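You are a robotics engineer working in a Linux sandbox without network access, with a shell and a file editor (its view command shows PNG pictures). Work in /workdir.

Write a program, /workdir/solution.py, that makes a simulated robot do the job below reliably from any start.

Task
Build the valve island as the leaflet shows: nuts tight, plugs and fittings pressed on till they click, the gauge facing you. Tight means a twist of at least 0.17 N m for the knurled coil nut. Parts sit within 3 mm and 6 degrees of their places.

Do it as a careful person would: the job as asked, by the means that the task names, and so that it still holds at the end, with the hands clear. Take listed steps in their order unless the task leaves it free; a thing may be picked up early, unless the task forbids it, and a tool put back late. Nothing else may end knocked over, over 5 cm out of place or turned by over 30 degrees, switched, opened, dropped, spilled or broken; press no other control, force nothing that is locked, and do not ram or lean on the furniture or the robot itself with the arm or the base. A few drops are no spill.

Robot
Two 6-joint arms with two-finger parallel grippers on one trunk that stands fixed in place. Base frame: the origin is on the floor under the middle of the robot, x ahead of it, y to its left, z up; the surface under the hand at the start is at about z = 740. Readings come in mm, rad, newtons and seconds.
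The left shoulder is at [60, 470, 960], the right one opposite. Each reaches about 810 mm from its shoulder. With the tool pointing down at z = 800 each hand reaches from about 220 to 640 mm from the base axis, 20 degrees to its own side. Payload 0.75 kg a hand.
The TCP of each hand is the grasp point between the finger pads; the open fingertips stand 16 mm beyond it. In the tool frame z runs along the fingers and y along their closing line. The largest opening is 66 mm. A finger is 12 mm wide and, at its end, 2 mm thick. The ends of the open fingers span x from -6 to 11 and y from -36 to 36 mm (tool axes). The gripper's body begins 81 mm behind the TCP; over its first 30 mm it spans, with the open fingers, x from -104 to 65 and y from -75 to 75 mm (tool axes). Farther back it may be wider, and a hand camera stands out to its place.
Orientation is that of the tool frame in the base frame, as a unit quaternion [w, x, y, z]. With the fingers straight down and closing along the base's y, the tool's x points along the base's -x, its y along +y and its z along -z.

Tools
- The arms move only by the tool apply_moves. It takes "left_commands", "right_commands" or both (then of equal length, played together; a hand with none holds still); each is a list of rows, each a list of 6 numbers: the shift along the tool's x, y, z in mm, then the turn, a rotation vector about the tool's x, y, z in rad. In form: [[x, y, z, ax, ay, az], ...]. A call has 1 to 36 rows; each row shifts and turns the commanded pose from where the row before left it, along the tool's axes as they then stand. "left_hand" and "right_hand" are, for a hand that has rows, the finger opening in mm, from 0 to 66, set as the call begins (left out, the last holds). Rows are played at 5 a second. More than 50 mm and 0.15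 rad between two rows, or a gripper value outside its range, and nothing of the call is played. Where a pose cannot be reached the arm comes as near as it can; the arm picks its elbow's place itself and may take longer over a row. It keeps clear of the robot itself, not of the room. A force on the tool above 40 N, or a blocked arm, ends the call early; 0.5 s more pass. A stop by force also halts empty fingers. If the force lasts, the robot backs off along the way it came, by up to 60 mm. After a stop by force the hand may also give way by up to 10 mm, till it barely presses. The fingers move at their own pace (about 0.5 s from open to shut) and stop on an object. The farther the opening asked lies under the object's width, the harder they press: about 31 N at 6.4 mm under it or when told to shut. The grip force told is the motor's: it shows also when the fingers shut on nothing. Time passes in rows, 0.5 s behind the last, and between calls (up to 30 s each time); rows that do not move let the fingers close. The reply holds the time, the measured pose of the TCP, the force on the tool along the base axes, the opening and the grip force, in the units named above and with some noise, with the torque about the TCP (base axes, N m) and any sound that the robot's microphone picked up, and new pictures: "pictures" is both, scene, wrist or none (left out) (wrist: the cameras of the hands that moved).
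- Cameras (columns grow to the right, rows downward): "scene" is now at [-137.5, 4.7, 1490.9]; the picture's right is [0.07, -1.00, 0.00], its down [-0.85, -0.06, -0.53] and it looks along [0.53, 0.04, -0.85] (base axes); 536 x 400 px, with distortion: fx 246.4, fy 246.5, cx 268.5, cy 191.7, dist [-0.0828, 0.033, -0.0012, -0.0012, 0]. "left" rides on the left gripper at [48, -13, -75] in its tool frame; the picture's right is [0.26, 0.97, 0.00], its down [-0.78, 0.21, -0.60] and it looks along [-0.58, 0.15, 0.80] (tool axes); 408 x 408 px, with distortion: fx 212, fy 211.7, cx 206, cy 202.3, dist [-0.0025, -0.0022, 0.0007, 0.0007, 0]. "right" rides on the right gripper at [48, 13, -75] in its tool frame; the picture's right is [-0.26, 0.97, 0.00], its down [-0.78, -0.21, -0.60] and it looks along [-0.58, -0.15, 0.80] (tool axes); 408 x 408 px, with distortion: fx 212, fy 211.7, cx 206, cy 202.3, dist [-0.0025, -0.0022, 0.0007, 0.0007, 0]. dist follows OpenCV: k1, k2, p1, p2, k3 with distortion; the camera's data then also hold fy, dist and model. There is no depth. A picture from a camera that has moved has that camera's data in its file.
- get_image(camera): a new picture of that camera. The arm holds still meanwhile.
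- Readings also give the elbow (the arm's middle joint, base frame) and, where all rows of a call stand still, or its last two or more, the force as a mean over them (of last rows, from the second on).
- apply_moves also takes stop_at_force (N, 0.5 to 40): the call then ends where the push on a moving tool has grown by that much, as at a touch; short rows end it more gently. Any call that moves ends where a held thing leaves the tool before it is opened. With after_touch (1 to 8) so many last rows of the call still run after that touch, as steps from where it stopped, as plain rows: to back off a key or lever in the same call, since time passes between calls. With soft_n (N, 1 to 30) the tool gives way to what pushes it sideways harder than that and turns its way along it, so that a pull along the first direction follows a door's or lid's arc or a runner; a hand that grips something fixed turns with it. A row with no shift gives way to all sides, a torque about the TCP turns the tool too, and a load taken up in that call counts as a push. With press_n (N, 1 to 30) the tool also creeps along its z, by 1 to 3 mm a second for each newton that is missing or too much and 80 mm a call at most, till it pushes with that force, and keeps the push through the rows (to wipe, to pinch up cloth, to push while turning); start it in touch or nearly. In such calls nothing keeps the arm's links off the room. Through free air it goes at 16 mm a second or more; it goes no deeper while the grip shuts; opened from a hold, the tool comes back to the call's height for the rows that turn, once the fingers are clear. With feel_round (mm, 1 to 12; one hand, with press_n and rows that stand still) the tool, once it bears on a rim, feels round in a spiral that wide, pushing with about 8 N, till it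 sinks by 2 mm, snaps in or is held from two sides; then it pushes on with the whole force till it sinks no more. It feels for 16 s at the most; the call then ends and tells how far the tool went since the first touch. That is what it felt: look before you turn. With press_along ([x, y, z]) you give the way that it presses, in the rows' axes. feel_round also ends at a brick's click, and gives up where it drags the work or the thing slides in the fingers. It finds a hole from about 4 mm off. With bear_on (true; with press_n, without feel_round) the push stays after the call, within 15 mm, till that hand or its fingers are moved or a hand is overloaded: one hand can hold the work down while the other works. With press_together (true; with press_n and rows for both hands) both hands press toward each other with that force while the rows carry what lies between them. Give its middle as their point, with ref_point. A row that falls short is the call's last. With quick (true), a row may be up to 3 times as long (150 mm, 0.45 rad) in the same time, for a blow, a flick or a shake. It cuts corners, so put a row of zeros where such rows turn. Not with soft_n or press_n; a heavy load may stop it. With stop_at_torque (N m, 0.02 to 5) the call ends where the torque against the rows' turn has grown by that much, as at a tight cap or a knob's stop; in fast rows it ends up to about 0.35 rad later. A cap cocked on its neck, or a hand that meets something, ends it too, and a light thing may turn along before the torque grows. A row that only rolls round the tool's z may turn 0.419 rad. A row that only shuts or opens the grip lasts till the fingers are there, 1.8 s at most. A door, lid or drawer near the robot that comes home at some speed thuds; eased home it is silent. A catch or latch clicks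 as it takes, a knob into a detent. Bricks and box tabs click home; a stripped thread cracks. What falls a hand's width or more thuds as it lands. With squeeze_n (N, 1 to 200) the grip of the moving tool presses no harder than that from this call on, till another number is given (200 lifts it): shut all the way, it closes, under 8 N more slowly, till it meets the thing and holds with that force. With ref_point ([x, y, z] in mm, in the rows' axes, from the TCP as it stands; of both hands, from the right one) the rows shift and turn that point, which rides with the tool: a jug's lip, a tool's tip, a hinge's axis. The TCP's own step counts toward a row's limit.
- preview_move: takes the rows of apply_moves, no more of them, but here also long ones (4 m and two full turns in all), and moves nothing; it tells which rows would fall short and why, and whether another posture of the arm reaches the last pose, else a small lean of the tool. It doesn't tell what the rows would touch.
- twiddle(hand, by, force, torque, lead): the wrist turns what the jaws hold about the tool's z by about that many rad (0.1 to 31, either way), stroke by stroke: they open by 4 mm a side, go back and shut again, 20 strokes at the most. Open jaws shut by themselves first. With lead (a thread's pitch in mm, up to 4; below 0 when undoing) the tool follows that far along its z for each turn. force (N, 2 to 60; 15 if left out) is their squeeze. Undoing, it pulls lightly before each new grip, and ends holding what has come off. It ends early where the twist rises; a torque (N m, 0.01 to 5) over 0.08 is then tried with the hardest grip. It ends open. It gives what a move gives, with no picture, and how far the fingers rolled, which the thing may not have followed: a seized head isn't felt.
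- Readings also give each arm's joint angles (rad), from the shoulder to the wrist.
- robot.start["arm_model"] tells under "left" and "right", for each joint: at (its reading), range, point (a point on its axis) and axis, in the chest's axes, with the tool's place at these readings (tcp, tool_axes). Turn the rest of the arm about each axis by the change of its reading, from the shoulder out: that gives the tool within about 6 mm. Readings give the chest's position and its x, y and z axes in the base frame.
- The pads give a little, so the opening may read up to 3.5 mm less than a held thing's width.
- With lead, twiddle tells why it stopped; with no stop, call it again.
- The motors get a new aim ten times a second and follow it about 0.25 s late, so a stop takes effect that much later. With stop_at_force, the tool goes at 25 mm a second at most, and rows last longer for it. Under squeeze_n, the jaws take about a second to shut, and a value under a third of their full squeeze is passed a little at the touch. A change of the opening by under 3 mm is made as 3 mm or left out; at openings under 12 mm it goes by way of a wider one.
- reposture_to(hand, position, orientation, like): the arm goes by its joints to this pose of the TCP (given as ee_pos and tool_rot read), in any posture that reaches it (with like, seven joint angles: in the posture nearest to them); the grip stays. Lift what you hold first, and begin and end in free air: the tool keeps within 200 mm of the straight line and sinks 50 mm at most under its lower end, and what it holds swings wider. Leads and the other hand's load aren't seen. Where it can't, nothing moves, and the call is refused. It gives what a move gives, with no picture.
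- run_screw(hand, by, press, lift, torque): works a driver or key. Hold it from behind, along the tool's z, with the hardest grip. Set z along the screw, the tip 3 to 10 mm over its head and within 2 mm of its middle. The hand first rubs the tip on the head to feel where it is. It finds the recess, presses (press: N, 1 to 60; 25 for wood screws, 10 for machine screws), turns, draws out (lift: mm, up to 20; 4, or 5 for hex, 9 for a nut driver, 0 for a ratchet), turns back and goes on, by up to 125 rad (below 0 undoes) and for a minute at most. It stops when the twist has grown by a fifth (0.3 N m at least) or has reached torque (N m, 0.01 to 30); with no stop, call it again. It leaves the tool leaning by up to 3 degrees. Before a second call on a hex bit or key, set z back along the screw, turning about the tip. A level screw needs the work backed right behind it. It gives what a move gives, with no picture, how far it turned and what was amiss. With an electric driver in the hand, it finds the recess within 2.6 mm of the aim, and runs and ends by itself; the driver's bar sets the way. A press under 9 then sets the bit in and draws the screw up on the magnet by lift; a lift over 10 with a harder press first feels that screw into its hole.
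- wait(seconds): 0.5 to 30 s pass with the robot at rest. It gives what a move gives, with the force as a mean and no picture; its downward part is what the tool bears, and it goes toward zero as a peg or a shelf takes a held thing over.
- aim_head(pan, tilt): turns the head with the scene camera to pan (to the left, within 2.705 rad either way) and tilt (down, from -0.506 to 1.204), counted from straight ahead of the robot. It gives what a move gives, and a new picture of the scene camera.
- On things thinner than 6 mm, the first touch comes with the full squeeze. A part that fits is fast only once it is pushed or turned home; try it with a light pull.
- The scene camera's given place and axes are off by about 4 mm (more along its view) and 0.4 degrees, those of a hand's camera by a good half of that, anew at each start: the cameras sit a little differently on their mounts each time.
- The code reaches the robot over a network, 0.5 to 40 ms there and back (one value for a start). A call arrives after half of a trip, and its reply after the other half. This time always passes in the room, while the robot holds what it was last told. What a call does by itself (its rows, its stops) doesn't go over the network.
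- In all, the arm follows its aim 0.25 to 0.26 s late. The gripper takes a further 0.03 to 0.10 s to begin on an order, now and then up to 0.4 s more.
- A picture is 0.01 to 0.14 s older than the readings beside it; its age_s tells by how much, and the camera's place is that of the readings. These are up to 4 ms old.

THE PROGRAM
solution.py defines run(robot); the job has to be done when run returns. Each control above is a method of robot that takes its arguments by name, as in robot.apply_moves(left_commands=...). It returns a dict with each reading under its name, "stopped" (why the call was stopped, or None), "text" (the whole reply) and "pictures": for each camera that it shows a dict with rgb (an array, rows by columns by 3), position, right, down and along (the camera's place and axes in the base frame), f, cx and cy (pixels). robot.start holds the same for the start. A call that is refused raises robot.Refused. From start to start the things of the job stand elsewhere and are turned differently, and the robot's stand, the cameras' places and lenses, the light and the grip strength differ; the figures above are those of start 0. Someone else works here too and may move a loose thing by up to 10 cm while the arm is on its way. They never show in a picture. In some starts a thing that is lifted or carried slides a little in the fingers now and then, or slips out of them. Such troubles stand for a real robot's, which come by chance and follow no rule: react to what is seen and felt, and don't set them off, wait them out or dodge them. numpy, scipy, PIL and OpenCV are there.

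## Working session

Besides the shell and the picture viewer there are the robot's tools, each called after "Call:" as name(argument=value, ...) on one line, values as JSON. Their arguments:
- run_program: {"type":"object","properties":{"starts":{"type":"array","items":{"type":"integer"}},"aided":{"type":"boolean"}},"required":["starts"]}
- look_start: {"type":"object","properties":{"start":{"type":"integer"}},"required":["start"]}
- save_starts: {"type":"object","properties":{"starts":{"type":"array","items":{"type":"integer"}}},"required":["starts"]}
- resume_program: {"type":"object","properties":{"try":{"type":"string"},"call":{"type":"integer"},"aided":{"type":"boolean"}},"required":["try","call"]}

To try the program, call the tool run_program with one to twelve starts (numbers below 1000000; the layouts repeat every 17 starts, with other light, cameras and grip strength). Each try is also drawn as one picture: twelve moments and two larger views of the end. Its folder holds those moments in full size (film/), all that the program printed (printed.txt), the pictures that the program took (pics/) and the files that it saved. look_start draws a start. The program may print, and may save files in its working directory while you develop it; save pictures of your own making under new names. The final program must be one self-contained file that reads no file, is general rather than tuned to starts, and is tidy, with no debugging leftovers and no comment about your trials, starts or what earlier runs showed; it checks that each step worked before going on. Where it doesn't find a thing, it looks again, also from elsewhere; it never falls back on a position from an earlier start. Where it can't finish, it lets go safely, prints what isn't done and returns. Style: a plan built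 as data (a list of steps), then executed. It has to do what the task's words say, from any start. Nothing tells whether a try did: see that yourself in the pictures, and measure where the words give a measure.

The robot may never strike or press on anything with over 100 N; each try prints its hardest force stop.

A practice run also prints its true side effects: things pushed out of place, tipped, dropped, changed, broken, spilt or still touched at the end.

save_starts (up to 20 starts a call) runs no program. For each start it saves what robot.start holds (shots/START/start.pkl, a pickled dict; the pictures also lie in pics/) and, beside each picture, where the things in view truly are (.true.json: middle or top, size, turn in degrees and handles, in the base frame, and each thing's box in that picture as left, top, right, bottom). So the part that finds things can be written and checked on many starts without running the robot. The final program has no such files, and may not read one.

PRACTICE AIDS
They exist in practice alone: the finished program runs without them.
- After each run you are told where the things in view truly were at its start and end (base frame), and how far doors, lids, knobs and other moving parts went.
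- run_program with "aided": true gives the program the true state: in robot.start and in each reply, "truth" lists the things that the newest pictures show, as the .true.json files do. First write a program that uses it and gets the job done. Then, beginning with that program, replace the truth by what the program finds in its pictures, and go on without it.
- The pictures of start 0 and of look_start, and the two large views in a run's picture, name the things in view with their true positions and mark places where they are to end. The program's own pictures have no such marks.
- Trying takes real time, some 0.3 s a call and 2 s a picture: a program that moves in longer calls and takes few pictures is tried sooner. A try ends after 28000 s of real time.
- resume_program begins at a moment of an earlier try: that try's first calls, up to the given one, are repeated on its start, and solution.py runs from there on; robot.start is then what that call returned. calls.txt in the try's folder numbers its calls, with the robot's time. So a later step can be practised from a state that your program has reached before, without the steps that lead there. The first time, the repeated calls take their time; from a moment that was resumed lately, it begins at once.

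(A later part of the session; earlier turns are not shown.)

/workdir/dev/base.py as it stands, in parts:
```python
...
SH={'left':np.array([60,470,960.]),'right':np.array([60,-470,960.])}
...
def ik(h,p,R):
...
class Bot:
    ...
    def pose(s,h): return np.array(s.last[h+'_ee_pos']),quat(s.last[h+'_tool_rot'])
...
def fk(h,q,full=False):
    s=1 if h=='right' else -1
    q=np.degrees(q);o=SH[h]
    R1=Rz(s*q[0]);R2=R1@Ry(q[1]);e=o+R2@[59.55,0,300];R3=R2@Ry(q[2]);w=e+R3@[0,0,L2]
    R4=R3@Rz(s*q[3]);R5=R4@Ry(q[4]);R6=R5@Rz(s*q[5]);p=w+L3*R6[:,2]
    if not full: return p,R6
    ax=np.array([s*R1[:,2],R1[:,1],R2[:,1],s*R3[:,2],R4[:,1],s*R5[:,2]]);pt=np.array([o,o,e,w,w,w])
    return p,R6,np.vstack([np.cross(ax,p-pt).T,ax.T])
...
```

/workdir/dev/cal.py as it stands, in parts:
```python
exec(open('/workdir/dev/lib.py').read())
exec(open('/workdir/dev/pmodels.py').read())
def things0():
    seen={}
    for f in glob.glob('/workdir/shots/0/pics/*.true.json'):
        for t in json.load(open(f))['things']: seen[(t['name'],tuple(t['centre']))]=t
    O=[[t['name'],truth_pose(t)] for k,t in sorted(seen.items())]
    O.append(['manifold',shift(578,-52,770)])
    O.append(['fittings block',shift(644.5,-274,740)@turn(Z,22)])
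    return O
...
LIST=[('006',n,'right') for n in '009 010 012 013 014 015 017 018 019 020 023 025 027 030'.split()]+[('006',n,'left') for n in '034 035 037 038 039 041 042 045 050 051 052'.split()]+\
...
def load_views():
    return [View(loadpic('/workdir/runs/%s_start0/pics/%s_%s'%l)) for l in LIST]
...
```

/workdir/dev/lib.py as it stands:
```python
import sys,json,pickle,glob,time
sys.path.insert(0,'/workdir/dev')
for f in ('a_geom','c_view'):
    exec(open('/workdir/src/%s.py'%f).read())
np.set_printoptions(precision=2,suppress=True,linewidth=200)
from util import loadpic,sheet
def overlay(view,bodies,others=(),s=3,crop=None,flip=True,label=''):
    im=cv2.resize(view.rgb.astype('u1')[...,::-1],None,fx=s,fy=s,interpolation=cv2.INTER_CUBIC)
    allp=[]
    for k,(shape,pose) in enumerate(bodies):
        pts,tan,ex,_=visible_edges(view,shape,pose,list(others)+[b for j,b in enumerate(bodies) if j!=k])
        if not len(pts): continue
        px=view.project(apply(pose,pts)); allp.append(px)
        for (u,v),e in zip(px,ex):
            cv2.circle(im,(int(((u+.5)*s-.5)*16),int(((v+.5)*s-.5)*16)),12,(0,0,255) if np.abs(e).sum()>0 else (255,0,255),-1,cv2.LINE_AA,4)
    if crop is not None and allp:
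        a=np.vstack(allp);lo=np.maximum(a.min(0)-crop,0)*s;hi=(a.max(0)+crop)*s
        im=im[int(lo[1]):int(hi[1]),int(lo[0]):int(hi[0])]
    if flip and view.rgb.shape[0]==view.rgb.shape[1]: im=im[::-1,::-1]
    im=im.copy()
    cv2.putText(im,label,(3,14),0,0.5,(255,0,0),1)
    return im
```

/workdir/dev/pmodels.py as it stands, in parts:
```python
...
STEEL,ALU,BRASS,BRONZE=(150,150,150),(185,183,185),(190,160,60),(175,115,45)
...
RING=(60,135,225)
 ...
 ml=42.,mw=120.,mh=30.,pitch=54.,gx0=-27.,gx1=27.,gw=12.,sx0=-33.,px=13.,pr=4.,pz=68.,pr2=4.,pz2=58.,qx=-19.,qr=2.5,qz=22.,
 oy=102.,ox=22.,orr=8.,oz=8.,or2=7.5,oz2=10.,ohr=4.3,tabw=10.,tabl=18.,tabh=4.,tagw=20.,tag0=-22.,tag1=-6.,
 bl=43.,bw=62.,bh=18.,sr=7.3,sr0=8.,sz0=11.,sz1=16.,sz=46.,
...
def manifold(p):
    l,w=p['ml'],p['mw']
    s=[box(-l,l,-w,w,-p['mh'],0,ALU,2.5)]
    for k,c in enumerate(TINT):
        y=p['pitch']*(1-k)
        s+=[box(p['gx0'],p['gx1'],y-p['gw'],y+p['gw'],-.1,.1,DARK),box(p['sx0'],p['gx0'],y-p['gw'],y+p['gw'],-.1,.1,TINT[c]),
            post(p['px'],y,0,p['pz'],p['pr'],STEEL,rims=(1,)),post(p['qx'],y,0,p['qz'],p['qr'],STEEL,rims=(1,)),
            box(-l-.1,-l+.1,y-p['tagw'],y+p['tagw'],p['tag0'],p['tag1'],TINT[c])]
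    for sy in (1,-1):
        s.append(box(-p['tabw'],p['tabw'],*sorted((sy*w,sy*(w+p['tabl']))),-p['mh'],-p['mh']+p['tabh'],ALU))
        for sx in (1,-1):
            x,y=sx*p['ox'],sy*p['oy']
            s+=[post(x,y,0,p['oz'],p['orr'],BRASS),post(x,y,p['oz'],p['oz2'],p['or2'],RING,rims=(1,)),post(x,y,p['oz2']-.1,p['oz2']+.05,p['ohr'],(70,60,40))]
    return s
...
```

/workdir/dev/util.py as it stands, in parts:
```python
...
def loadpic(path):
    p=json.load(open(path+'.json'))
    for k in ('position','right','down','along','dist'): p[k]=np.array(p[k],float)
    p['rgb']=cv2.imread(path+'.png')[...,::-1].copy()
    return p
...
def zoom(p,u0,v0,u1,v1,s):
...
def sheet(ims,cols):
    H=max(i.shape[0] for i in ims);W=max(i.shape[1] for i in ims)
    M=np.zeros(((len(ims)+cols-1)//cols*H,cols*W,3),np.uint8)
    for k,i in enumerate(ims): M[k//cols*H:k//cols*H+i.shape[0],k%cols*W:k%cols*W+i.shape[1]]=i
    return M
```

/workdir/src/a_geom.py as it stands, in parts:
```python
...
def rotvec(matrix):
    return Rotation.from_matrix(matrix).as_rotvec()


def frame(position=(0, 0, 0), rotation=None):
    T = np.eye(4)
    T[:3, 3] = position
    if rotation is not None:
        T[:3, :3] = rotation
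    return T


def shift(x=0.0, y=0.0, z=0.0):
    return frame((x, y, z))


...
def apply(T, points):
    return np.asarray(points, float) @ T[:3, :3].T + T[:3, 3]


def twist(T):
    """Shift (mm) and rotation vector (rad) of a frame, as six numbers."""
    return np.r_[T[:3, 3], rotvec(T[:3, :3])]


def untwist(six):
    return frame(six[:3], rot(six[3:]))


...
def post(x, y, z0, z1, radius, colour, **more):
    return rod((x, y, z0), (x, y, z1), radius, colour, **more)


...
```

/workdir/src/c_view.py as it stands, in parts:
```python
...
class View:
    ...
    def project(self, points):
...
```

```bash
cd /workdir && cat > dev/kcal.py <<'EOF'
__name__='x'
exec(open('/workdir/dev/cal.py').read())
from base import ik,fk,SH
from scipy.optimize import least_squares
P,O,poses=pickle.load(open('tmp/cal1.pkl','rb'))
V=load_views()
def mount(h):
    s=1 if h=='right' else -1
    R=np.array([[-0.256*s,-0.7757,-0.5768],[0.9667,-0.2055*s,-0.1527*s],[0,-0.5966,0.8025]])
    return frame((47.65,12.7*s,-74.9),rot(rotvec(R)))
for h in ('right','left'):
    D=[]
    for l,v,p in zip(LIST,V,poses):
        if l[2]!=h or l[1] in('137','140','143') or l==('004','014','left'): continue
        T=v.pose@inv(mount(h));q,_=ik(h,T[:3,3],T[:3,:3])
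        D.append((l,q,p))
    for mode in range(3):
      def res(x,show=False):
        r=[]
        for l,q,p in D:
            pp,R,J=fk(h,q,True)
            g=-J[2]/500   # rough gravity moment
            dq=x[:6]+(x[12:18]*g if mode else 0)
            pp,R=fk(h,q+dq);T=frame(pp,R)
            if mode>1: T=shift(*x[18:21])@T
            C=T@mount(h)@untwist(x[6:12])
            e=twist(inv(C@shift(z=120))@p@shift(z=120))*[1,1,1,57.3,57.3,57.3]
            if show: print(l,q,e)
            r.append(e/[1,1,1,.4,.4,.4])
        return np.r_[np.concatenate(r),x[:6]/.05,x[6:9]/2,x[9:12]/.005,x[12:18]/.05,x[18:]/3]
      s=least_squares(res,np.zeros(21),loss='soft_l1')
      print(h,mode,'dq deg',np.degrees(s.x[:6]),'mount',s.x[6:9],np.degrees(s.x[9:12]),'sag',np.degrees(s.x[12:18]),s.x[18:],'rms',np.sqrt((s.fun[:len(D)*6].reshape(-1,6)**2).mean(0)))
      if mode==1: res(s.x,True)
EOF
python dev/kcal.py
```

```text
right 0 dq deg [ 0.83 -0.02  0.25 -1.7  -0.84 -1.14] mount [ 0.16  1.48 -0.53] [ 0.01 -0.02 -0.04] sag [0. 0. 0. 0. 0. 0.] [0. 0. 0.] rms [0.52 0.33 0.42 0.41 0.42 0.27]
right 1 dq deg [ 0.83 -0.06  0.18 -1.7  -0.93 -1.15] mount [ 0.14  1.24 -0.16] [ 0.01 -0.02 -0.03] sag [ 0.   -0.04  0.21  0.19  0.58  0.  ] [0. 0. 0.] rms [0.48 0.34 0.41 0.44 0.4  0.27]
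('006', '009', 'right') [ 0.71  0.48  1.91 -0.81  0.48 -1.75] [-1.01  0.07 -0.24 -0.16  0.23  0.07]
('006', '010', 'right') [ 0.57  0.47  1.87 -0.12  0.57 -2.82] [-0.45  0.48 -0.37 -0.39 -0.22 -0.21]
('006', '012', 'right') [ 0.51  0.47  1.89 -0.45  0.36 -2.43] [-0.28  0.1  -0.09 -0.28 -0.01 -0.17]
('006', '013', 'right') [ 0.38  0.52  1.67 -0.47  0.3  -2.52] [-0.24  0.18 -0.06  0.03  0.1  -0.05]
('006', '014', 'right') [ 0.39  0.73  1.29 -0.33  0.56 -2.61] [ 0.5   0.29  0.81 -0.07  0.09 -0.01]
('006', '015', 'right') [ 0.44  0.75  1.23 -0.47  0.8  -2.17] [0.66 0.44 0.4  0.09 0.14 0.02]
('006', '017', 'right') [ 0.63  0.7   1.28 -0.35  0.74 -2.48] [-0.05  0.15  0.23 -0.01  0.01 -0.01]
('006', '018', 'right') [ 0.61  0.73  1.33 -0.29  0.7  -2.52] [ 0.04  0.18  0.56 -0.    0.02 -0.  ]
('006', '019', 'right') [ 0.74  0.8   1.04 -0.43  0.96 -2.21] [ 0.47  0.21  0.05 -0.01 -0.17 -0.03]
('006', '020', 'right') [ 0.74  0.8   1.08 -0.28  0.59 -2.74] [-0.35 -0.25 -0.34  0.24 -0.09 -0.07]
('006', '023', 'right') [ 0.33  0.61  1.48  0.01  0.7  -0.03] [-0.47 -0.25 -0.18  0.27  0.21 -0.04]
('006', '025', 'right') [ 0.34  0.55  1.73 -0.    0.36 -0.01] [-0.1  -0.08 -0.04  0.17  0.19 -0.  ]
('006', '027', 'right') [ 0.34  0.76  1.17  0.    0.78 -0.01] [-0.73 -0.46 -0.37  0.03  0.08 -0.05]
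('006', '030', 'right') [ 0.72  0.52  1.77 -0.33  0.72  1.13] [ 0.75 -0.28 -0.69  0.11 -0.01 -0.1 ]
('005', '004', 'right') [ 0.83  0.91  0.78 -0.51  1.08 -2.15] [ 0.78  0.35 -0.01  0.1  -0.27  0.1 ]
('005', '132', 'right') [ 0.88  0.76  1.12 -0.78  0.89 -1.88] [-0.22 -0.5  -0.17 -0.06 -0.18  0.21]
('005', '134', 'right') [ 0.95  0.98  0.75 -0.75  1.03 -1.93] [ 0.63  0.35 -0.53  0.15 -0.18 -0.03]
('005', '135', 'right') [ 0.75  0.79  1.02 -0.36  1.05 -2.26] [ 0.31 -0.43 -0.39  0.25 -0.16 -0.04]
('005', '136', 'right') [ 0.85  0.47  1.51 -0.33  0.97 -2.13] [-0.58 -0.15 -0.44 -0.08 -0.13 -0.13]
('004', '023', 'right') [0.65 0.87 0.87 0.   0.79 0.6 ] [ 0.38  0.18  0.23 -0.22  0.18  0.06]
('004', '024', 'right') [ 0.79  0.93  0.79 -0.5   1.01  0.98] [-0.13 -0.25 -0.03  0.03  0.    0.09]
('004', '025', 'right') [ 0.84  0.95  0.85 -0.48  0.76  0.76] [-0.38  0.67  0.79  0.25 -0.23  0.22]
('004', '026', 'right') [ 0.66  0.77  1.28 -0.27  0.64  0.49] [ 0.33 -0.06  0.55 -0.11  0.07 -0.05]
('004', '028', 'right') [ 0.84  0.75  1.41 -0.61  0.49  1.22] [ 0.17 -0.67  0.57 -0.29  0.25  0.18]
right 2 dq deg [ 0.71  0.14 -0.04 -1.64 -0.91 -1.31] mount [0.16 0.89 0.33] [ 0.01 -0.02 -0.04] sag [-0.   -0.04  0.15  0.11  0.56 -0.  ] [-1.72  0.44  0.98] rms [0.33 0.32 0.4  0.46 0.41 0.28]
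left 0 dq deg [-1.55  0.03 -0.61  3.62  2.15 -1.63] mount [0.1  0.31 2.83] [-0.22 -0.05 -0.02] sag [0. 0. 0. 0. 0. 0.] [0. 0. 0.] rms [0.81 0.54 0.72 0.55 0.63 0.34]
left 1 dq deg [-1.54 -0.63 -0.31  3.62  2.36 -1.6 ] mount [0.17 0.34 2.71] [-0.24 -0.04 -0.02] sag [-0.    0.58 -0.43 -0.37 -1.59  0.  ] [0. 0. 0.] rms [0.62 0.42 0.54 0.57 0.62 0.33]
('006', '034', 'left') [ 1.    0.45  1.84 -0.73  0.68 -1.58] [-0.55 -0.46  0.08 -0.08  0.05  0.21]
('006', '035', 'left') [ 0.73  0.31  2.18 -0.62  0.31 -2.12] [-1.33 -0.22 -1.    0.37 -0.68  0.06]
('006', '037', 'left') [ 0.92  0.73  1.39 -0.6   0.78 -1.85] [ 0.38 -0.34 -0.17 -0.25 -0.05  0.13]
('006', '038', 'left') [ 0.61  0.72  1.43 -0.29  0.41 -2.7 ] [ 0.36  0.09 -0.05 -0.26 -0.26 -0.01]
('006', '039', 'left') [ 0.46  0.72  1.39 -0.33  0.58 -2.53] [ 0.88 -0.74  0.55 -0.08  0.14  0.02]
('006', '041', 'left') [ 0.82  0.8   1.13 -0.61  0.58 -2.27] [ 0.28  0.69 -0.17 -0.06  0.13  0.11]
('006', '042', 'left') [ 0.74  0.86  1.13 -0.22  0.57 -2.77] [-0.45  0.46 -0.17 -0.18  0.02  0.02]
('006', '045', 'left') [ 1.04  0.47  1.88 -0.48  0.61  1.24] [ 0.92  0.6   1.24  0.06 -0.1  -0.08]
('006', '050', 'left') [ 0.51  0.67  1.39  0.19  0.77 -0.48] [ 0.08  0.31  0.7  -0.01  0.23  0.02]
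('006', '051', 'left') [ 0.48  0.68  1.5   0.44  0.5  -0.74] [ 0.   -0.24  0.17  0.08  0.26 -0.05]
('006', '052', 'left') [ 0.42  0.68  1.52 -0.05  0.41  0.1 ] [-0.6  -0.08 -0.09 -0.25  0.05 -0.22]
('004', '013', 'left') [ 0.81  0.8   1.11 -0.43  0.51  0.59] [-0.14  0.06 -0.34  0.47 -0.2  -0.28]
left 2 dq deg [-1.24 -0.52 -0.03  3.44  2.02 -1.16] mount [0.01 1.01 1.83] [-0.24 -0.08 -0.04] sag [-0.    0.32 -0.13 -0.22 -0.69  0.  ] [ 3.65  1.06 -0.17] rms [0.27 0.22 0.43 0.58 0.6  0.2 ]
```

View /workdir/tmp/c1.png

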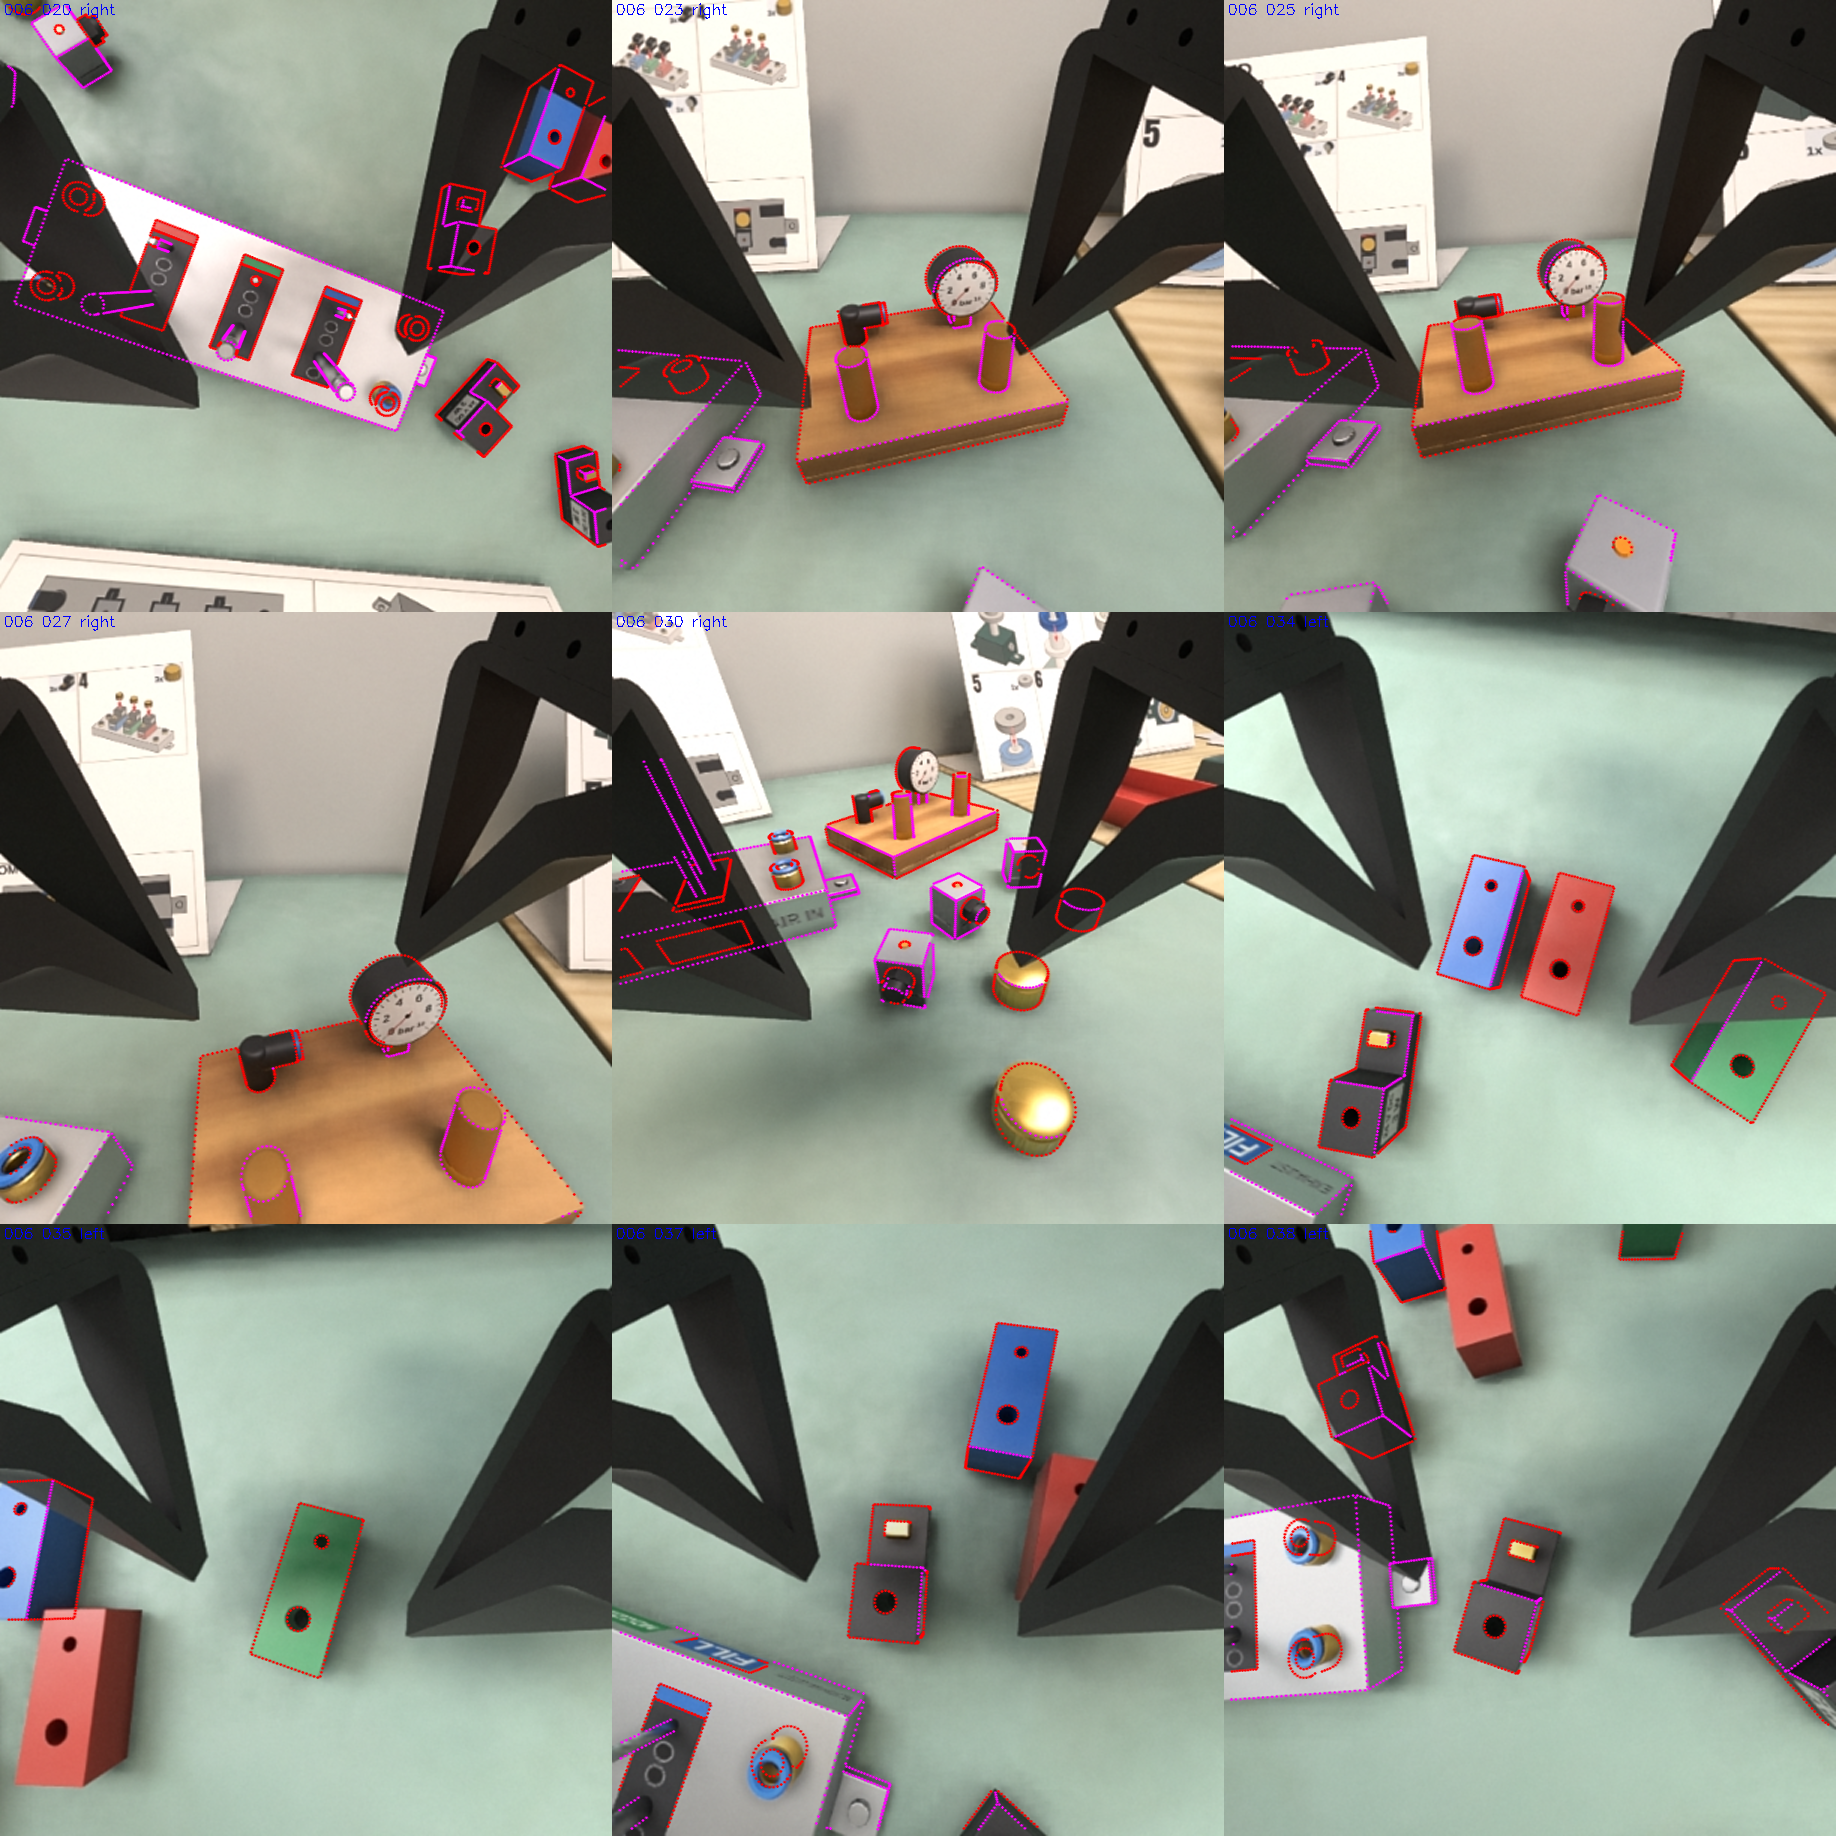

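```bash
cd /workdir && python - <<'EOF'
s=open('dev/pmodels.py').read()
s=s.replace("oy=102.,ox=22.,","oyL=105.,oxL=26.,orrL=7.8,ozL=16.,or2L=7.8,oz2L=18.,ohrL=4.3,oy=102.,ox=22.,")
s=s.replace("""            x,y=sx*p['ox'],sy*p['oy']
            s+=[post(x,y,0,p['oz'],p['orr'],BRASS),post(x,y,p['oz'],p['oz2'],p['or2'],RING,rims=(1,)),post(x,y,p['oz2']-.1,p['oz2']+.05,p['ohr'],(70,60,40))]""",
"""            L='L' if sy>0 else ''
            x,y=sx*p['ox'+L],sy*p['oy'+L]
            s+=[post(x,y,0,p['oz2'+L]-2,p['orr'+L],BRASS,rims=(0,)),post(x,y,p['oz2'+L]-2,p['oz2'+L],p['or2'+L],RING,rims=(1,)),post(x,y,p['oz2'+L]-.1,p['oz2'+L]+.05,p['ohr'+L],(70,60,40))]""")
open('dev/pmodels.py','w').write(s)
EOF
(python dev/bundle.py tmp/cal1.pkl tmp/cal2.pkl 4,3,2,2 | head -6 > tmp/b2.txt) &
cat dev/e3.py; python - <<'EOF'
import pickle
L=pickle.load(open('/workdir/runs/005_start0/log.pkl','rb'))
print(L[10][0],L[10][1]);print(L[10][2]['text']);print([k for k in L[10][2]])
EOF
wait; cat tmp/b2.txt
```

```text
def run(robot):
    b=Bot(robot)
    C={h:list(b.pose(h)) for h in SH}
    rec=[]
    def mv(h,p,R,still=0,step=40,tag='',**k):
        p=np.array(p,float)
        r=b.call('apply_moves',**{h+'_commands':b.rows(*C[h],p,R,step)+[[0]*6]*still},**k)
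        C[h]=[p,R]
        p1,R1=b.pose(h)
        q=np.array(r[h+'_joint angles'])[[0,1,3,4,5,6]]
        qc=ik(h,p,R)[0]
        rec.append((tag,h,p,R,p1,R1,q,qc,r[h+'_ft_force'],r['t']))
        print(tag,h,p,'err',p1-p,'dq',np.round((q-qc)*1000),'F',r[h+'_ft_force'],r['t'],r['stopped'])
    try:
        mv('left',[400,300,1000],DOWN)
        h='right'
        mv(h,[450,-250,950],tool(10,20,-90))
        R=tool(0,35,180)
        P=np.array([560,-50,900.])
        mv(h,P,R,pictures='both')
        for i in range(4): mv(h,P,R,still=4,tag='wait')
        for ax in (2,0,1):
            for d in [3,6,9,12,15,18,21,18,15,12,9,6,3,0,-3,-6,-9,-12,-15,-12,-9,-6,-3,0]:
                p=P.copy();p[ax]+=d
                if ax==0: p[0]-=10
                mv(h,p,R,tag=f'ax{ax}')
        for k,f in enumerate((Rz,Ry,Rx)):
            for d in [1,2,3,2,1,0,-1,-2,-3,-2,-1,0]:
                mv(h,P,f(d)@R,tag=f'rot{k}')
        mv(h,[540,-60,920],tool(0,45,180),pictures='wrist')
        mv(h,[540,0,890],tool(0,45,180),pictures='wrist')
        mv(h,[540,-100,890],tool(0,25,180),pictures='wrist')
        mv(h,[430,-120,900],tool(0,20,180),pictures='wrist')
        mv('left',[400,100,920],tool(-70,50,0),pictures='wrist')
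        mv(h,[430,-120,900],tool(0,0,-90))
        b.call('get_image',camera='left')
        mv(h,[430,-120,900],tool(0,0,0))
        b.call('get_image',camera='left')
    finally:
        b.save();pickle.dump(rec,open('rec.pkl','wb'))
apply_moves {'right_commands': [[1.7207293090531381, 2.1072856405309622e-16, -2.4574561328669757, 0.0, 0.0, 0.0]]}
t: 16.4
left_ee_pos: [400.5, 298.9, 996.3]
left_tool_rot: [-0.005, -0.002, 1.0, -0.002]
left_ft_force: [5.0, -2.8, 1.0]
left_moment: [0.05, 0.05, 0.06]
left_gripper_width: 65.9
left_gripper_force: 0.1
left_joint angles: [0.463, 0.096, 0.0, 1.667, 0.009, 1.388, 0.463]
left_elbow: [139.0, 431.0, 1253.0]
right_ee_pos: [562.0, -53.1, 902.1]
right_tool_rot: [0.01, 0.954, -0.001, 0.298]
right_ft_force: [-1.8, -1.2, -0.3]
right_moment: [-0.04, -0.03, -0.09]
right_gripper_width: 65.9
right_gripper_force: 0.1
right_joint angles: [0.826, 0.916, 0.0, 0.752, -0.506, 1.103, -2.168]
right_elbow: [246.1, -267.9, 1096.1]
right joints allow a turn about the tool's z of: [5.236, -0.873]
chest position: [-0.1, 0.0, 960.1]
chest axes: [[1.0, 0.0, 0.0], [0.0, 1.0, 0.0], [0.0, 0.0, 1.0]]
head pan, tilt: [0.066, 1.011]
['stopped', 'text', 't', 'left_ee_pos', 'left_tool_rot', 'left_ft_force', 'left_moment', 'left_gripper_width', 'left_gripper_force', 'left_joint angles', 'left_elbow', 'right_ee_pos', 'right_tool_rot', 'right_ft_force', 'right_moment', 'right_gripper_width', 'right_gripper_force', 'right_joint angles', 'right_elbow', "right joints allow a turn about the tool's z of", 'chest position', 'chest axes', 'head pan, tilt', 'pictures']
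4.0 36889 inl 0.844 med 0.269
3.0 36775 inl 0.856 med 0.256
2.0 36640 inl 0.866 med 0.244
2.0 36528 inl 0.87 med 0.242
vl=32.00(0.00) vw=14.00(0.00) vh=26.00(0.00) vhole=13.94(0.23) vr=4.50(0.14) vpin=-18.16(0.30) vpr=2.75(0.20) vlw=11.97(0.43) vl0=13.59(0.56) vl1=24.12(2.00) vdz=7.55(0.73) vdr=3.04(0.48) cb=14.95(0.15) cf=-14.75(0.16) cw=14.00(0.00) ch=30.00(0.00) cl=-45.79(0.16) clw=13.91(0.07) clh=10.74(0.14) cr=4.47(0.11) tx=-32.92(0.18) tl=3.41(0.14) tw=5.66(0.16) th=17.47(0.27) nr=11.17(0.13) nh=15.19(0.26) nr2=11.15(0.08) pl=10.68(0.06) pw=10.55(0.06) ph=27.54(0.18) pgz=18.17(0.27) pgr=6.61(0.16) pgx=-16.85(0.24) pgr2=4.85(0.17) pgx2=-20.60(0.15) pdr=2.26(0.11) pdh=28.36(0.31) ml=44.08(0.06) mw=124.48(0.11) mh=27.51(0.13) pitch=55.04(0.06) gx0=-24.34(0.07) gx1=31.11(0.09) gw=12.86(0.04) sx0=-30.52(0.09) px=14.27(0.09) pr=4.11(0.03) pz=67.25(0.19) pr2=4.00(2.00) pz2=58.00(2.00) qx=-17.69(0.09) qr=2.41(0.06) qz=27.94(0.35) oy=105.02(0.11) ox=25.91(0.08) orr=7.69(0.13) oz=10.50(2.00) or2=7.83(0.08) oz2=11.54(0.15) ohr=4.31(0.11) tabw=11.60(0.09) tabl=22.15(0.15) tabh=4.23(0.19) tagw=21.02(0.18) tag0=-23.59(0.25) tag1=-6.91(0.22) bl=49.79(0.10) bw=64.84(0.13) bh=18.31(0.15) sr=6.81(0.10) sr0=7.74(0.10) sz0=11.00(0.00) sz1=16.00(2.00) sz=46.00(0.00) er=7.12(0.11) ez=27.88(0.26) el=18.31(0.25) el2=21.15(0.27) etop=36.00(2.00) er2=7.21(0.13) er3=6.56(0.32) gr=20.00(0.00) gz=42.00(0.00) gt=9.48(0.21) gdr=17.77(0.21) gn=5.75(0.28) gn0=11.00(0.00) oyL=104.69(0.23) oxL=23.37(0.25) orrL=6.34(2.00) ozL=16.00(2.00) or2L=6.07(0.24) oz2L=15.13(0.44) ohrL=3.87(0.31)
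blue valve [378.98 102.02 740.  ] 1.97 [-0.02  0.02 -0.    0.   -0.   -0.03] 0.91
```

```bash
cd /workdir && cat > tmp/t.py <<'EOF'
__name__='x'
exec(open('/workdir/dev/cal.py').read())
P,O,poses=pickle.load(open('tmp/cal2.pkl','rb'))
V=load_views()
for v,p in zip(V,poses): v.pose=p
M=[o[1] for o in O if o[0]=='manifold'][0]
P.update(oyL=105,oxL=22,orrL=7.7,or2L=7.8,oz2L=11.6,ohrL=4.3)
S=manifold(P)
ims=[]
for l in [('006','037','left'),('006','038','left'),('006','041','left'),('006','042','left'),('006','050','left'),('004','013','left'),('006','020','right'),('005','134','right'),('004','025','right')]:
    v=V[LIST.index(l)]
    im=overlay(v,[(S,M)],s=4,flip=False)
    c=v.project(apply(M,[0,105,6]))*4
    x,y=int(np.clip(c[0],300,1332)),int(np.clip(c[1],300,1332))
    ims.append(im[y-300:y+300,x-300:x+300][::-1,::-1])
cv2.imwrite('tmp/a.png',sheet(ims,3))
EOF
python tmp/t.py
cat > tmp/t2.py <<'EOF'
import sys;sys.path.insert(0,'dev')
from base import *
L=pickle.load(open('runs/005_start0/log.pkl','rb'));rec=pickle.load(open('runs/005_start0/rec.pkl','rb'))
A=[];B=[]
for (n,k,r),c in zip(L[1:],rec):
    tag,h,p,R,p1,R1,q,qc,F,t=c
    if h!='right' or n!='apply_moves' or not(tag.startswith('ax') or tag.startswith('rot') or tag=='wait'): continue
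    q=(q+ik(h,p1,R1)[0])/2
    J=fk(h,q,True)[2];J[:3]/=1000
    tau=J.T@np.r_[r[h+'_ft_force'],r[h+'_moment']]
    A.append(q-qc);B.append(tau)
    print(tag,((q-qc)*1000).round(1),tau)
A=np.array(A);B=np.array(B)
for j in range(6):
    c=np.polyfit(A[:,j],B[:,j],1);print(j,c,'zero at',-c[1]/c[0]*1000,np.std(np.polyval(c,A[:,j])-B[:,j]))
EOF
python tmp/t2.py | awk 'NR%3==0 || NR>110'
```

```text
wait [ -2.5  13.6 -18.5  -6.   16.   -0.8] [-0.62  1.21  2.55  0.41  2.11  0.13]
ax2 [ -2.7  18.7 -19.8  -9.2  17.3  -2.9] [-1.3   0.9   2.12  0.05  1.89  0.07]
ax2 [-2.6 22.2 -6.5 -7.8  5.8 -0.1] [-1.03  1.86  1.86  0.11  1.1   0.09]
ax2 [ -2.2  25.3 -14.8  -5.6  14.   -3.7] [-0.71  1.2   0.95  0.02  0.48 -0.01]
ax2 [ -2.4  19.2 -23.3  -1.4  12.5 -12.3] [ 0.85 -0.77 -1.61 -0.05 -1.39 -0.06]
ax2 [ -2.3  13.3 -24.3  -1.7  12.3 -13.6] [ 0.47 -1.24 -1.5  -0.11 -0.97 -0.04]
ax2 [ -2.4   7.3 -18.3  -2.3  10.8  -9.7] [-0.61 -2.32 -1.68 -0.48 -0.51 -0.06]
ax2 [ -2.5   6.7 -12.3  -3.3   4.2  -7.6] [-0.51 -0.92 -0.26 -0.21  0.21 -0.03]
ax2 [-2.4 16.  -6.2 -5.4  8.1  0.1] [-1.86  2.02  2.93  0.11  2.13  0.07]
ax0 [-2.8 23.3 -0.2 -6.5  4.5  0.3] [0.03 1.83 1.87 0.36 0.98 0.07]
ax0 [ 4.3  6.8 -5.3 -7.6  6.9  0.6] [-0.75  1.55  3.24  0.32  2.72  0.03]
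ax0 [ -0.9  22.6 -29.7  -1.4  14.4 -12.7] [ 0.58 -1.13 -1.7  -0.11 -1.3  -0.02]
ax0 [ -5.8  40.  -25.4  -1.8  12.1 -12. ] [ 1.41 -0.21 -3.01 -0.05 -3.17 -0.02]
ax0 [ -5.5  35.3 -19.8  -2.5   9.6 -10.2] [ 0.79  0.14 -2.73 -0.19 -2.84 -0.06]
ax0 [ -7.2  36.6 -20.2  -3.1  10.2 -11.6] [ 0.78  0.21 -2.6  -0.19 -2.63 -0.06]
ax0 [-2.5 27.2 -3.9 -6.3  6.  -1.4] [-0.02  1.51  0.83  0.14  0.04 -0.04]
ax0 [ 4.7  4.6 -2.5 -9.8  6.   1.6] [-1.27  1.21  2.86  0.19  2.32  0.07]
ax1 [ 0.6  5.5 -3.  -7.6  6.3  0.9] [-1.05  0.76  2.73  0.18  2.66  0.09]
ax1 [-6.2  8.1 -7.7 -6.9  8.2 -1. ] [-1.51  0.83  2.74  0.03  2.89  0.06]
ax1 [ -3.2  33.6 -37.   -2.1  18.9 -11.6] [ 1.29 -0.93 -2.21  0.04 -2.32 -0.01]
ax1 [  5.8  39.5 -25.7  -2.4  13.4 -10.8] [ 1.86 -0.7  -3.21  0.01 -3.42 -0.05]
ax1 [  4.6  41.5 -29.2  -1.6  13.8 -13.2] [ 1.75 -0.11 -2.88  0.04 -3.15 -0.06]
ax1 [  4.5  36.  -21.1  -0.8  11.1  -9.4] [ 0.81 -0.39 -2.86 -0.22 -2.72 -0.06]
ax1 [-0.5 22.3 -5.5 -3.5  7.8 -7.3] [-0.3   2.35  2.28  0.34  1.11 -0.04]
ax1 [-6.1  3.2 -0.2 -7.8  5.  -0.3] [-0.86  0.7   2.85  0.2   2.59 -0.01]
rot0 [ -1.9  23.2 -30.6  -3.5  18.6  -6.3] [ 0.34 -0.97 -1.84 -0.23 -1.37  0.06]
rot0 [-4.3 15.4 -6.1 -6.4  9.8 -7.1] [-1.12  1.06  2.1   0.09  1.69 -0.03]
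rot0 [ -4.3  12.4 -17.2  -6.3  13.  -14. ] [-1.23  1.06  2.84  0.18  2.58 -0.08]
rot0 [  0.   31.4 -27.4  -3.3  16.2  -3.4] [ 1.43 -0.51 -2.18  0.03 -2.17  0.06]
rot1 [  6.1  18.1  -6.4 -12.7   7.8  -1.4] [-0.25  2.37  2.62  0.39  1.63  0.04]
rot1 [ -2.4  30.  -40.2   4.9  24.  -24.6] [ 0.89 -0.42 -1.58 -0.   -1.55 -0.04]
rot1 [ -6.7  42.6 -33.4   2.1  19.5 -13.4] [ 1.09 -0.42 -2.97 -0.26 -2.91 -0.06]
rot1 [ 1.  19.  -1.9 -8.1  5.8  3.5] [-0.63  1.35  1.99  0.21  1.39  0.05]
rot2 [  7.3  33.2 -29.7 -13.4  19.5  -6. ] [ 1.35  0.34 -1.67 -0.06 -1.96 -0.16]
rot2 [ -3.2  14.5 -10.2  -2.4  11.7   0. ] [-0.33  1.5   2.52  0.48  1.85  0.11]
rot2 [ -4.4  10.3 -13.7  -7.4  11.7   2.2] [-1.33  0.61  2.39  0.17  2.43  0.12]
rot2 [  1.5  36.5 -20.7  -8.5  11.5  -6.8] [ 1.31 -0.18 -1.99 -0.09 -2.16 -0.12]
rot2 [  4.7  40.  -27.9  -6.5  17.6 -15.1] [ 1.78  0.32 -2.46 -0.07 -2.91 -0.13]
0 [60.3   0.11] zero at -1.890160370373803 1.0992175573939973
1 [-27.25   0.93] zero at 34.04481904648315 1.052253618680037
2 [199.57   3.31] zero at -16.574608350698444 1.5213703205457159
3 [-29.91  -0.1 ] zero at -3.3037051072199577 0.18145144186712128
4 [-229.73    2.51] zero at 10.922151756848159 2.0393925028178863
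5 [9.05 0.05] zero at -5.9301237740802435 0.04509151712210965
```

View /workdir/tmp/a.png

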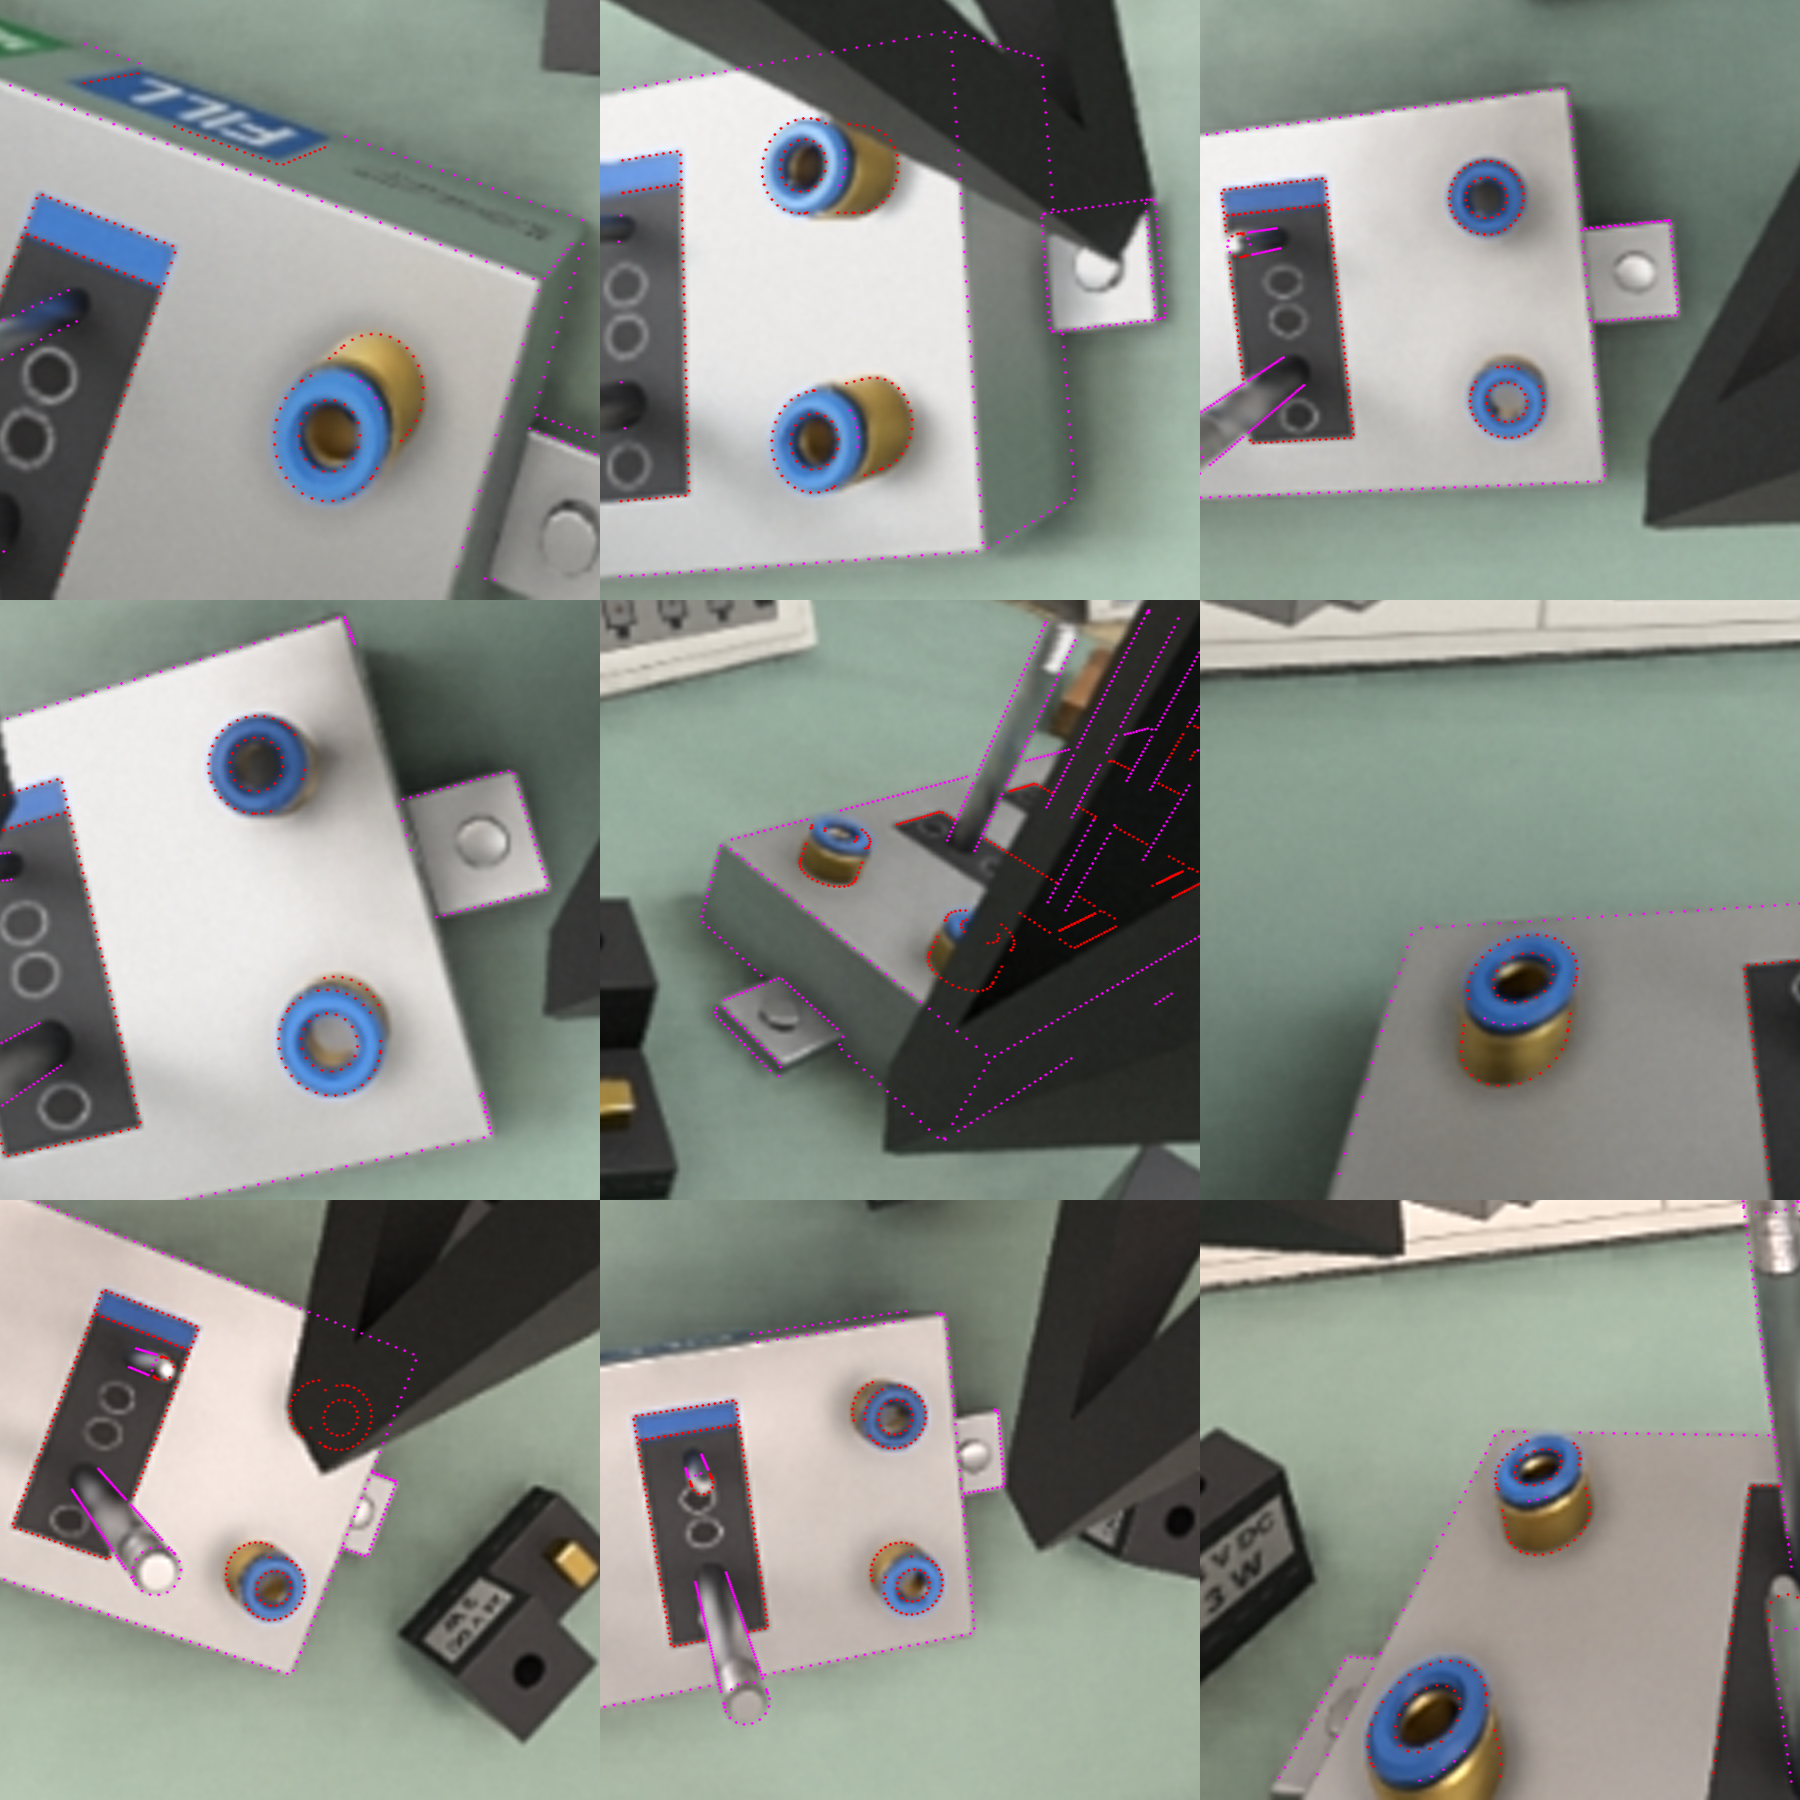

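```bash
cd /workdir && cat > tmp/t.py <<'EOF'
import sys;sys.path.insert(0,'dev')
from util import *
P='runs/006_start0/pics/'
def z(n,s=2.2,P=P):
    p=loadpic(P+n); p['rgb']=(255*(p['rgb']/255.)**.5).astype('u1')
    return zoom(p,0,0,408,408,s)
cv2.imwrite('tmp/a.png',sheet([z('004_right'),z('005_right'),z('006_right'),z('008_right')],2))
def zz(n):
    p=loadpic('runs/005_start0/pics/'+n); p['rgb']=(255*(p['rgb']/255.)**.55).astype('u1')[::-1,::-1]
    return zoom(p,0,0,408,408,1.5)
cv2.imwrite('tmp/b.png',sheet([zz('137_left'),zz('140_left'),zz('143_left')],3))
EOF
python tmp/t.py
```

```text
(no output)
```

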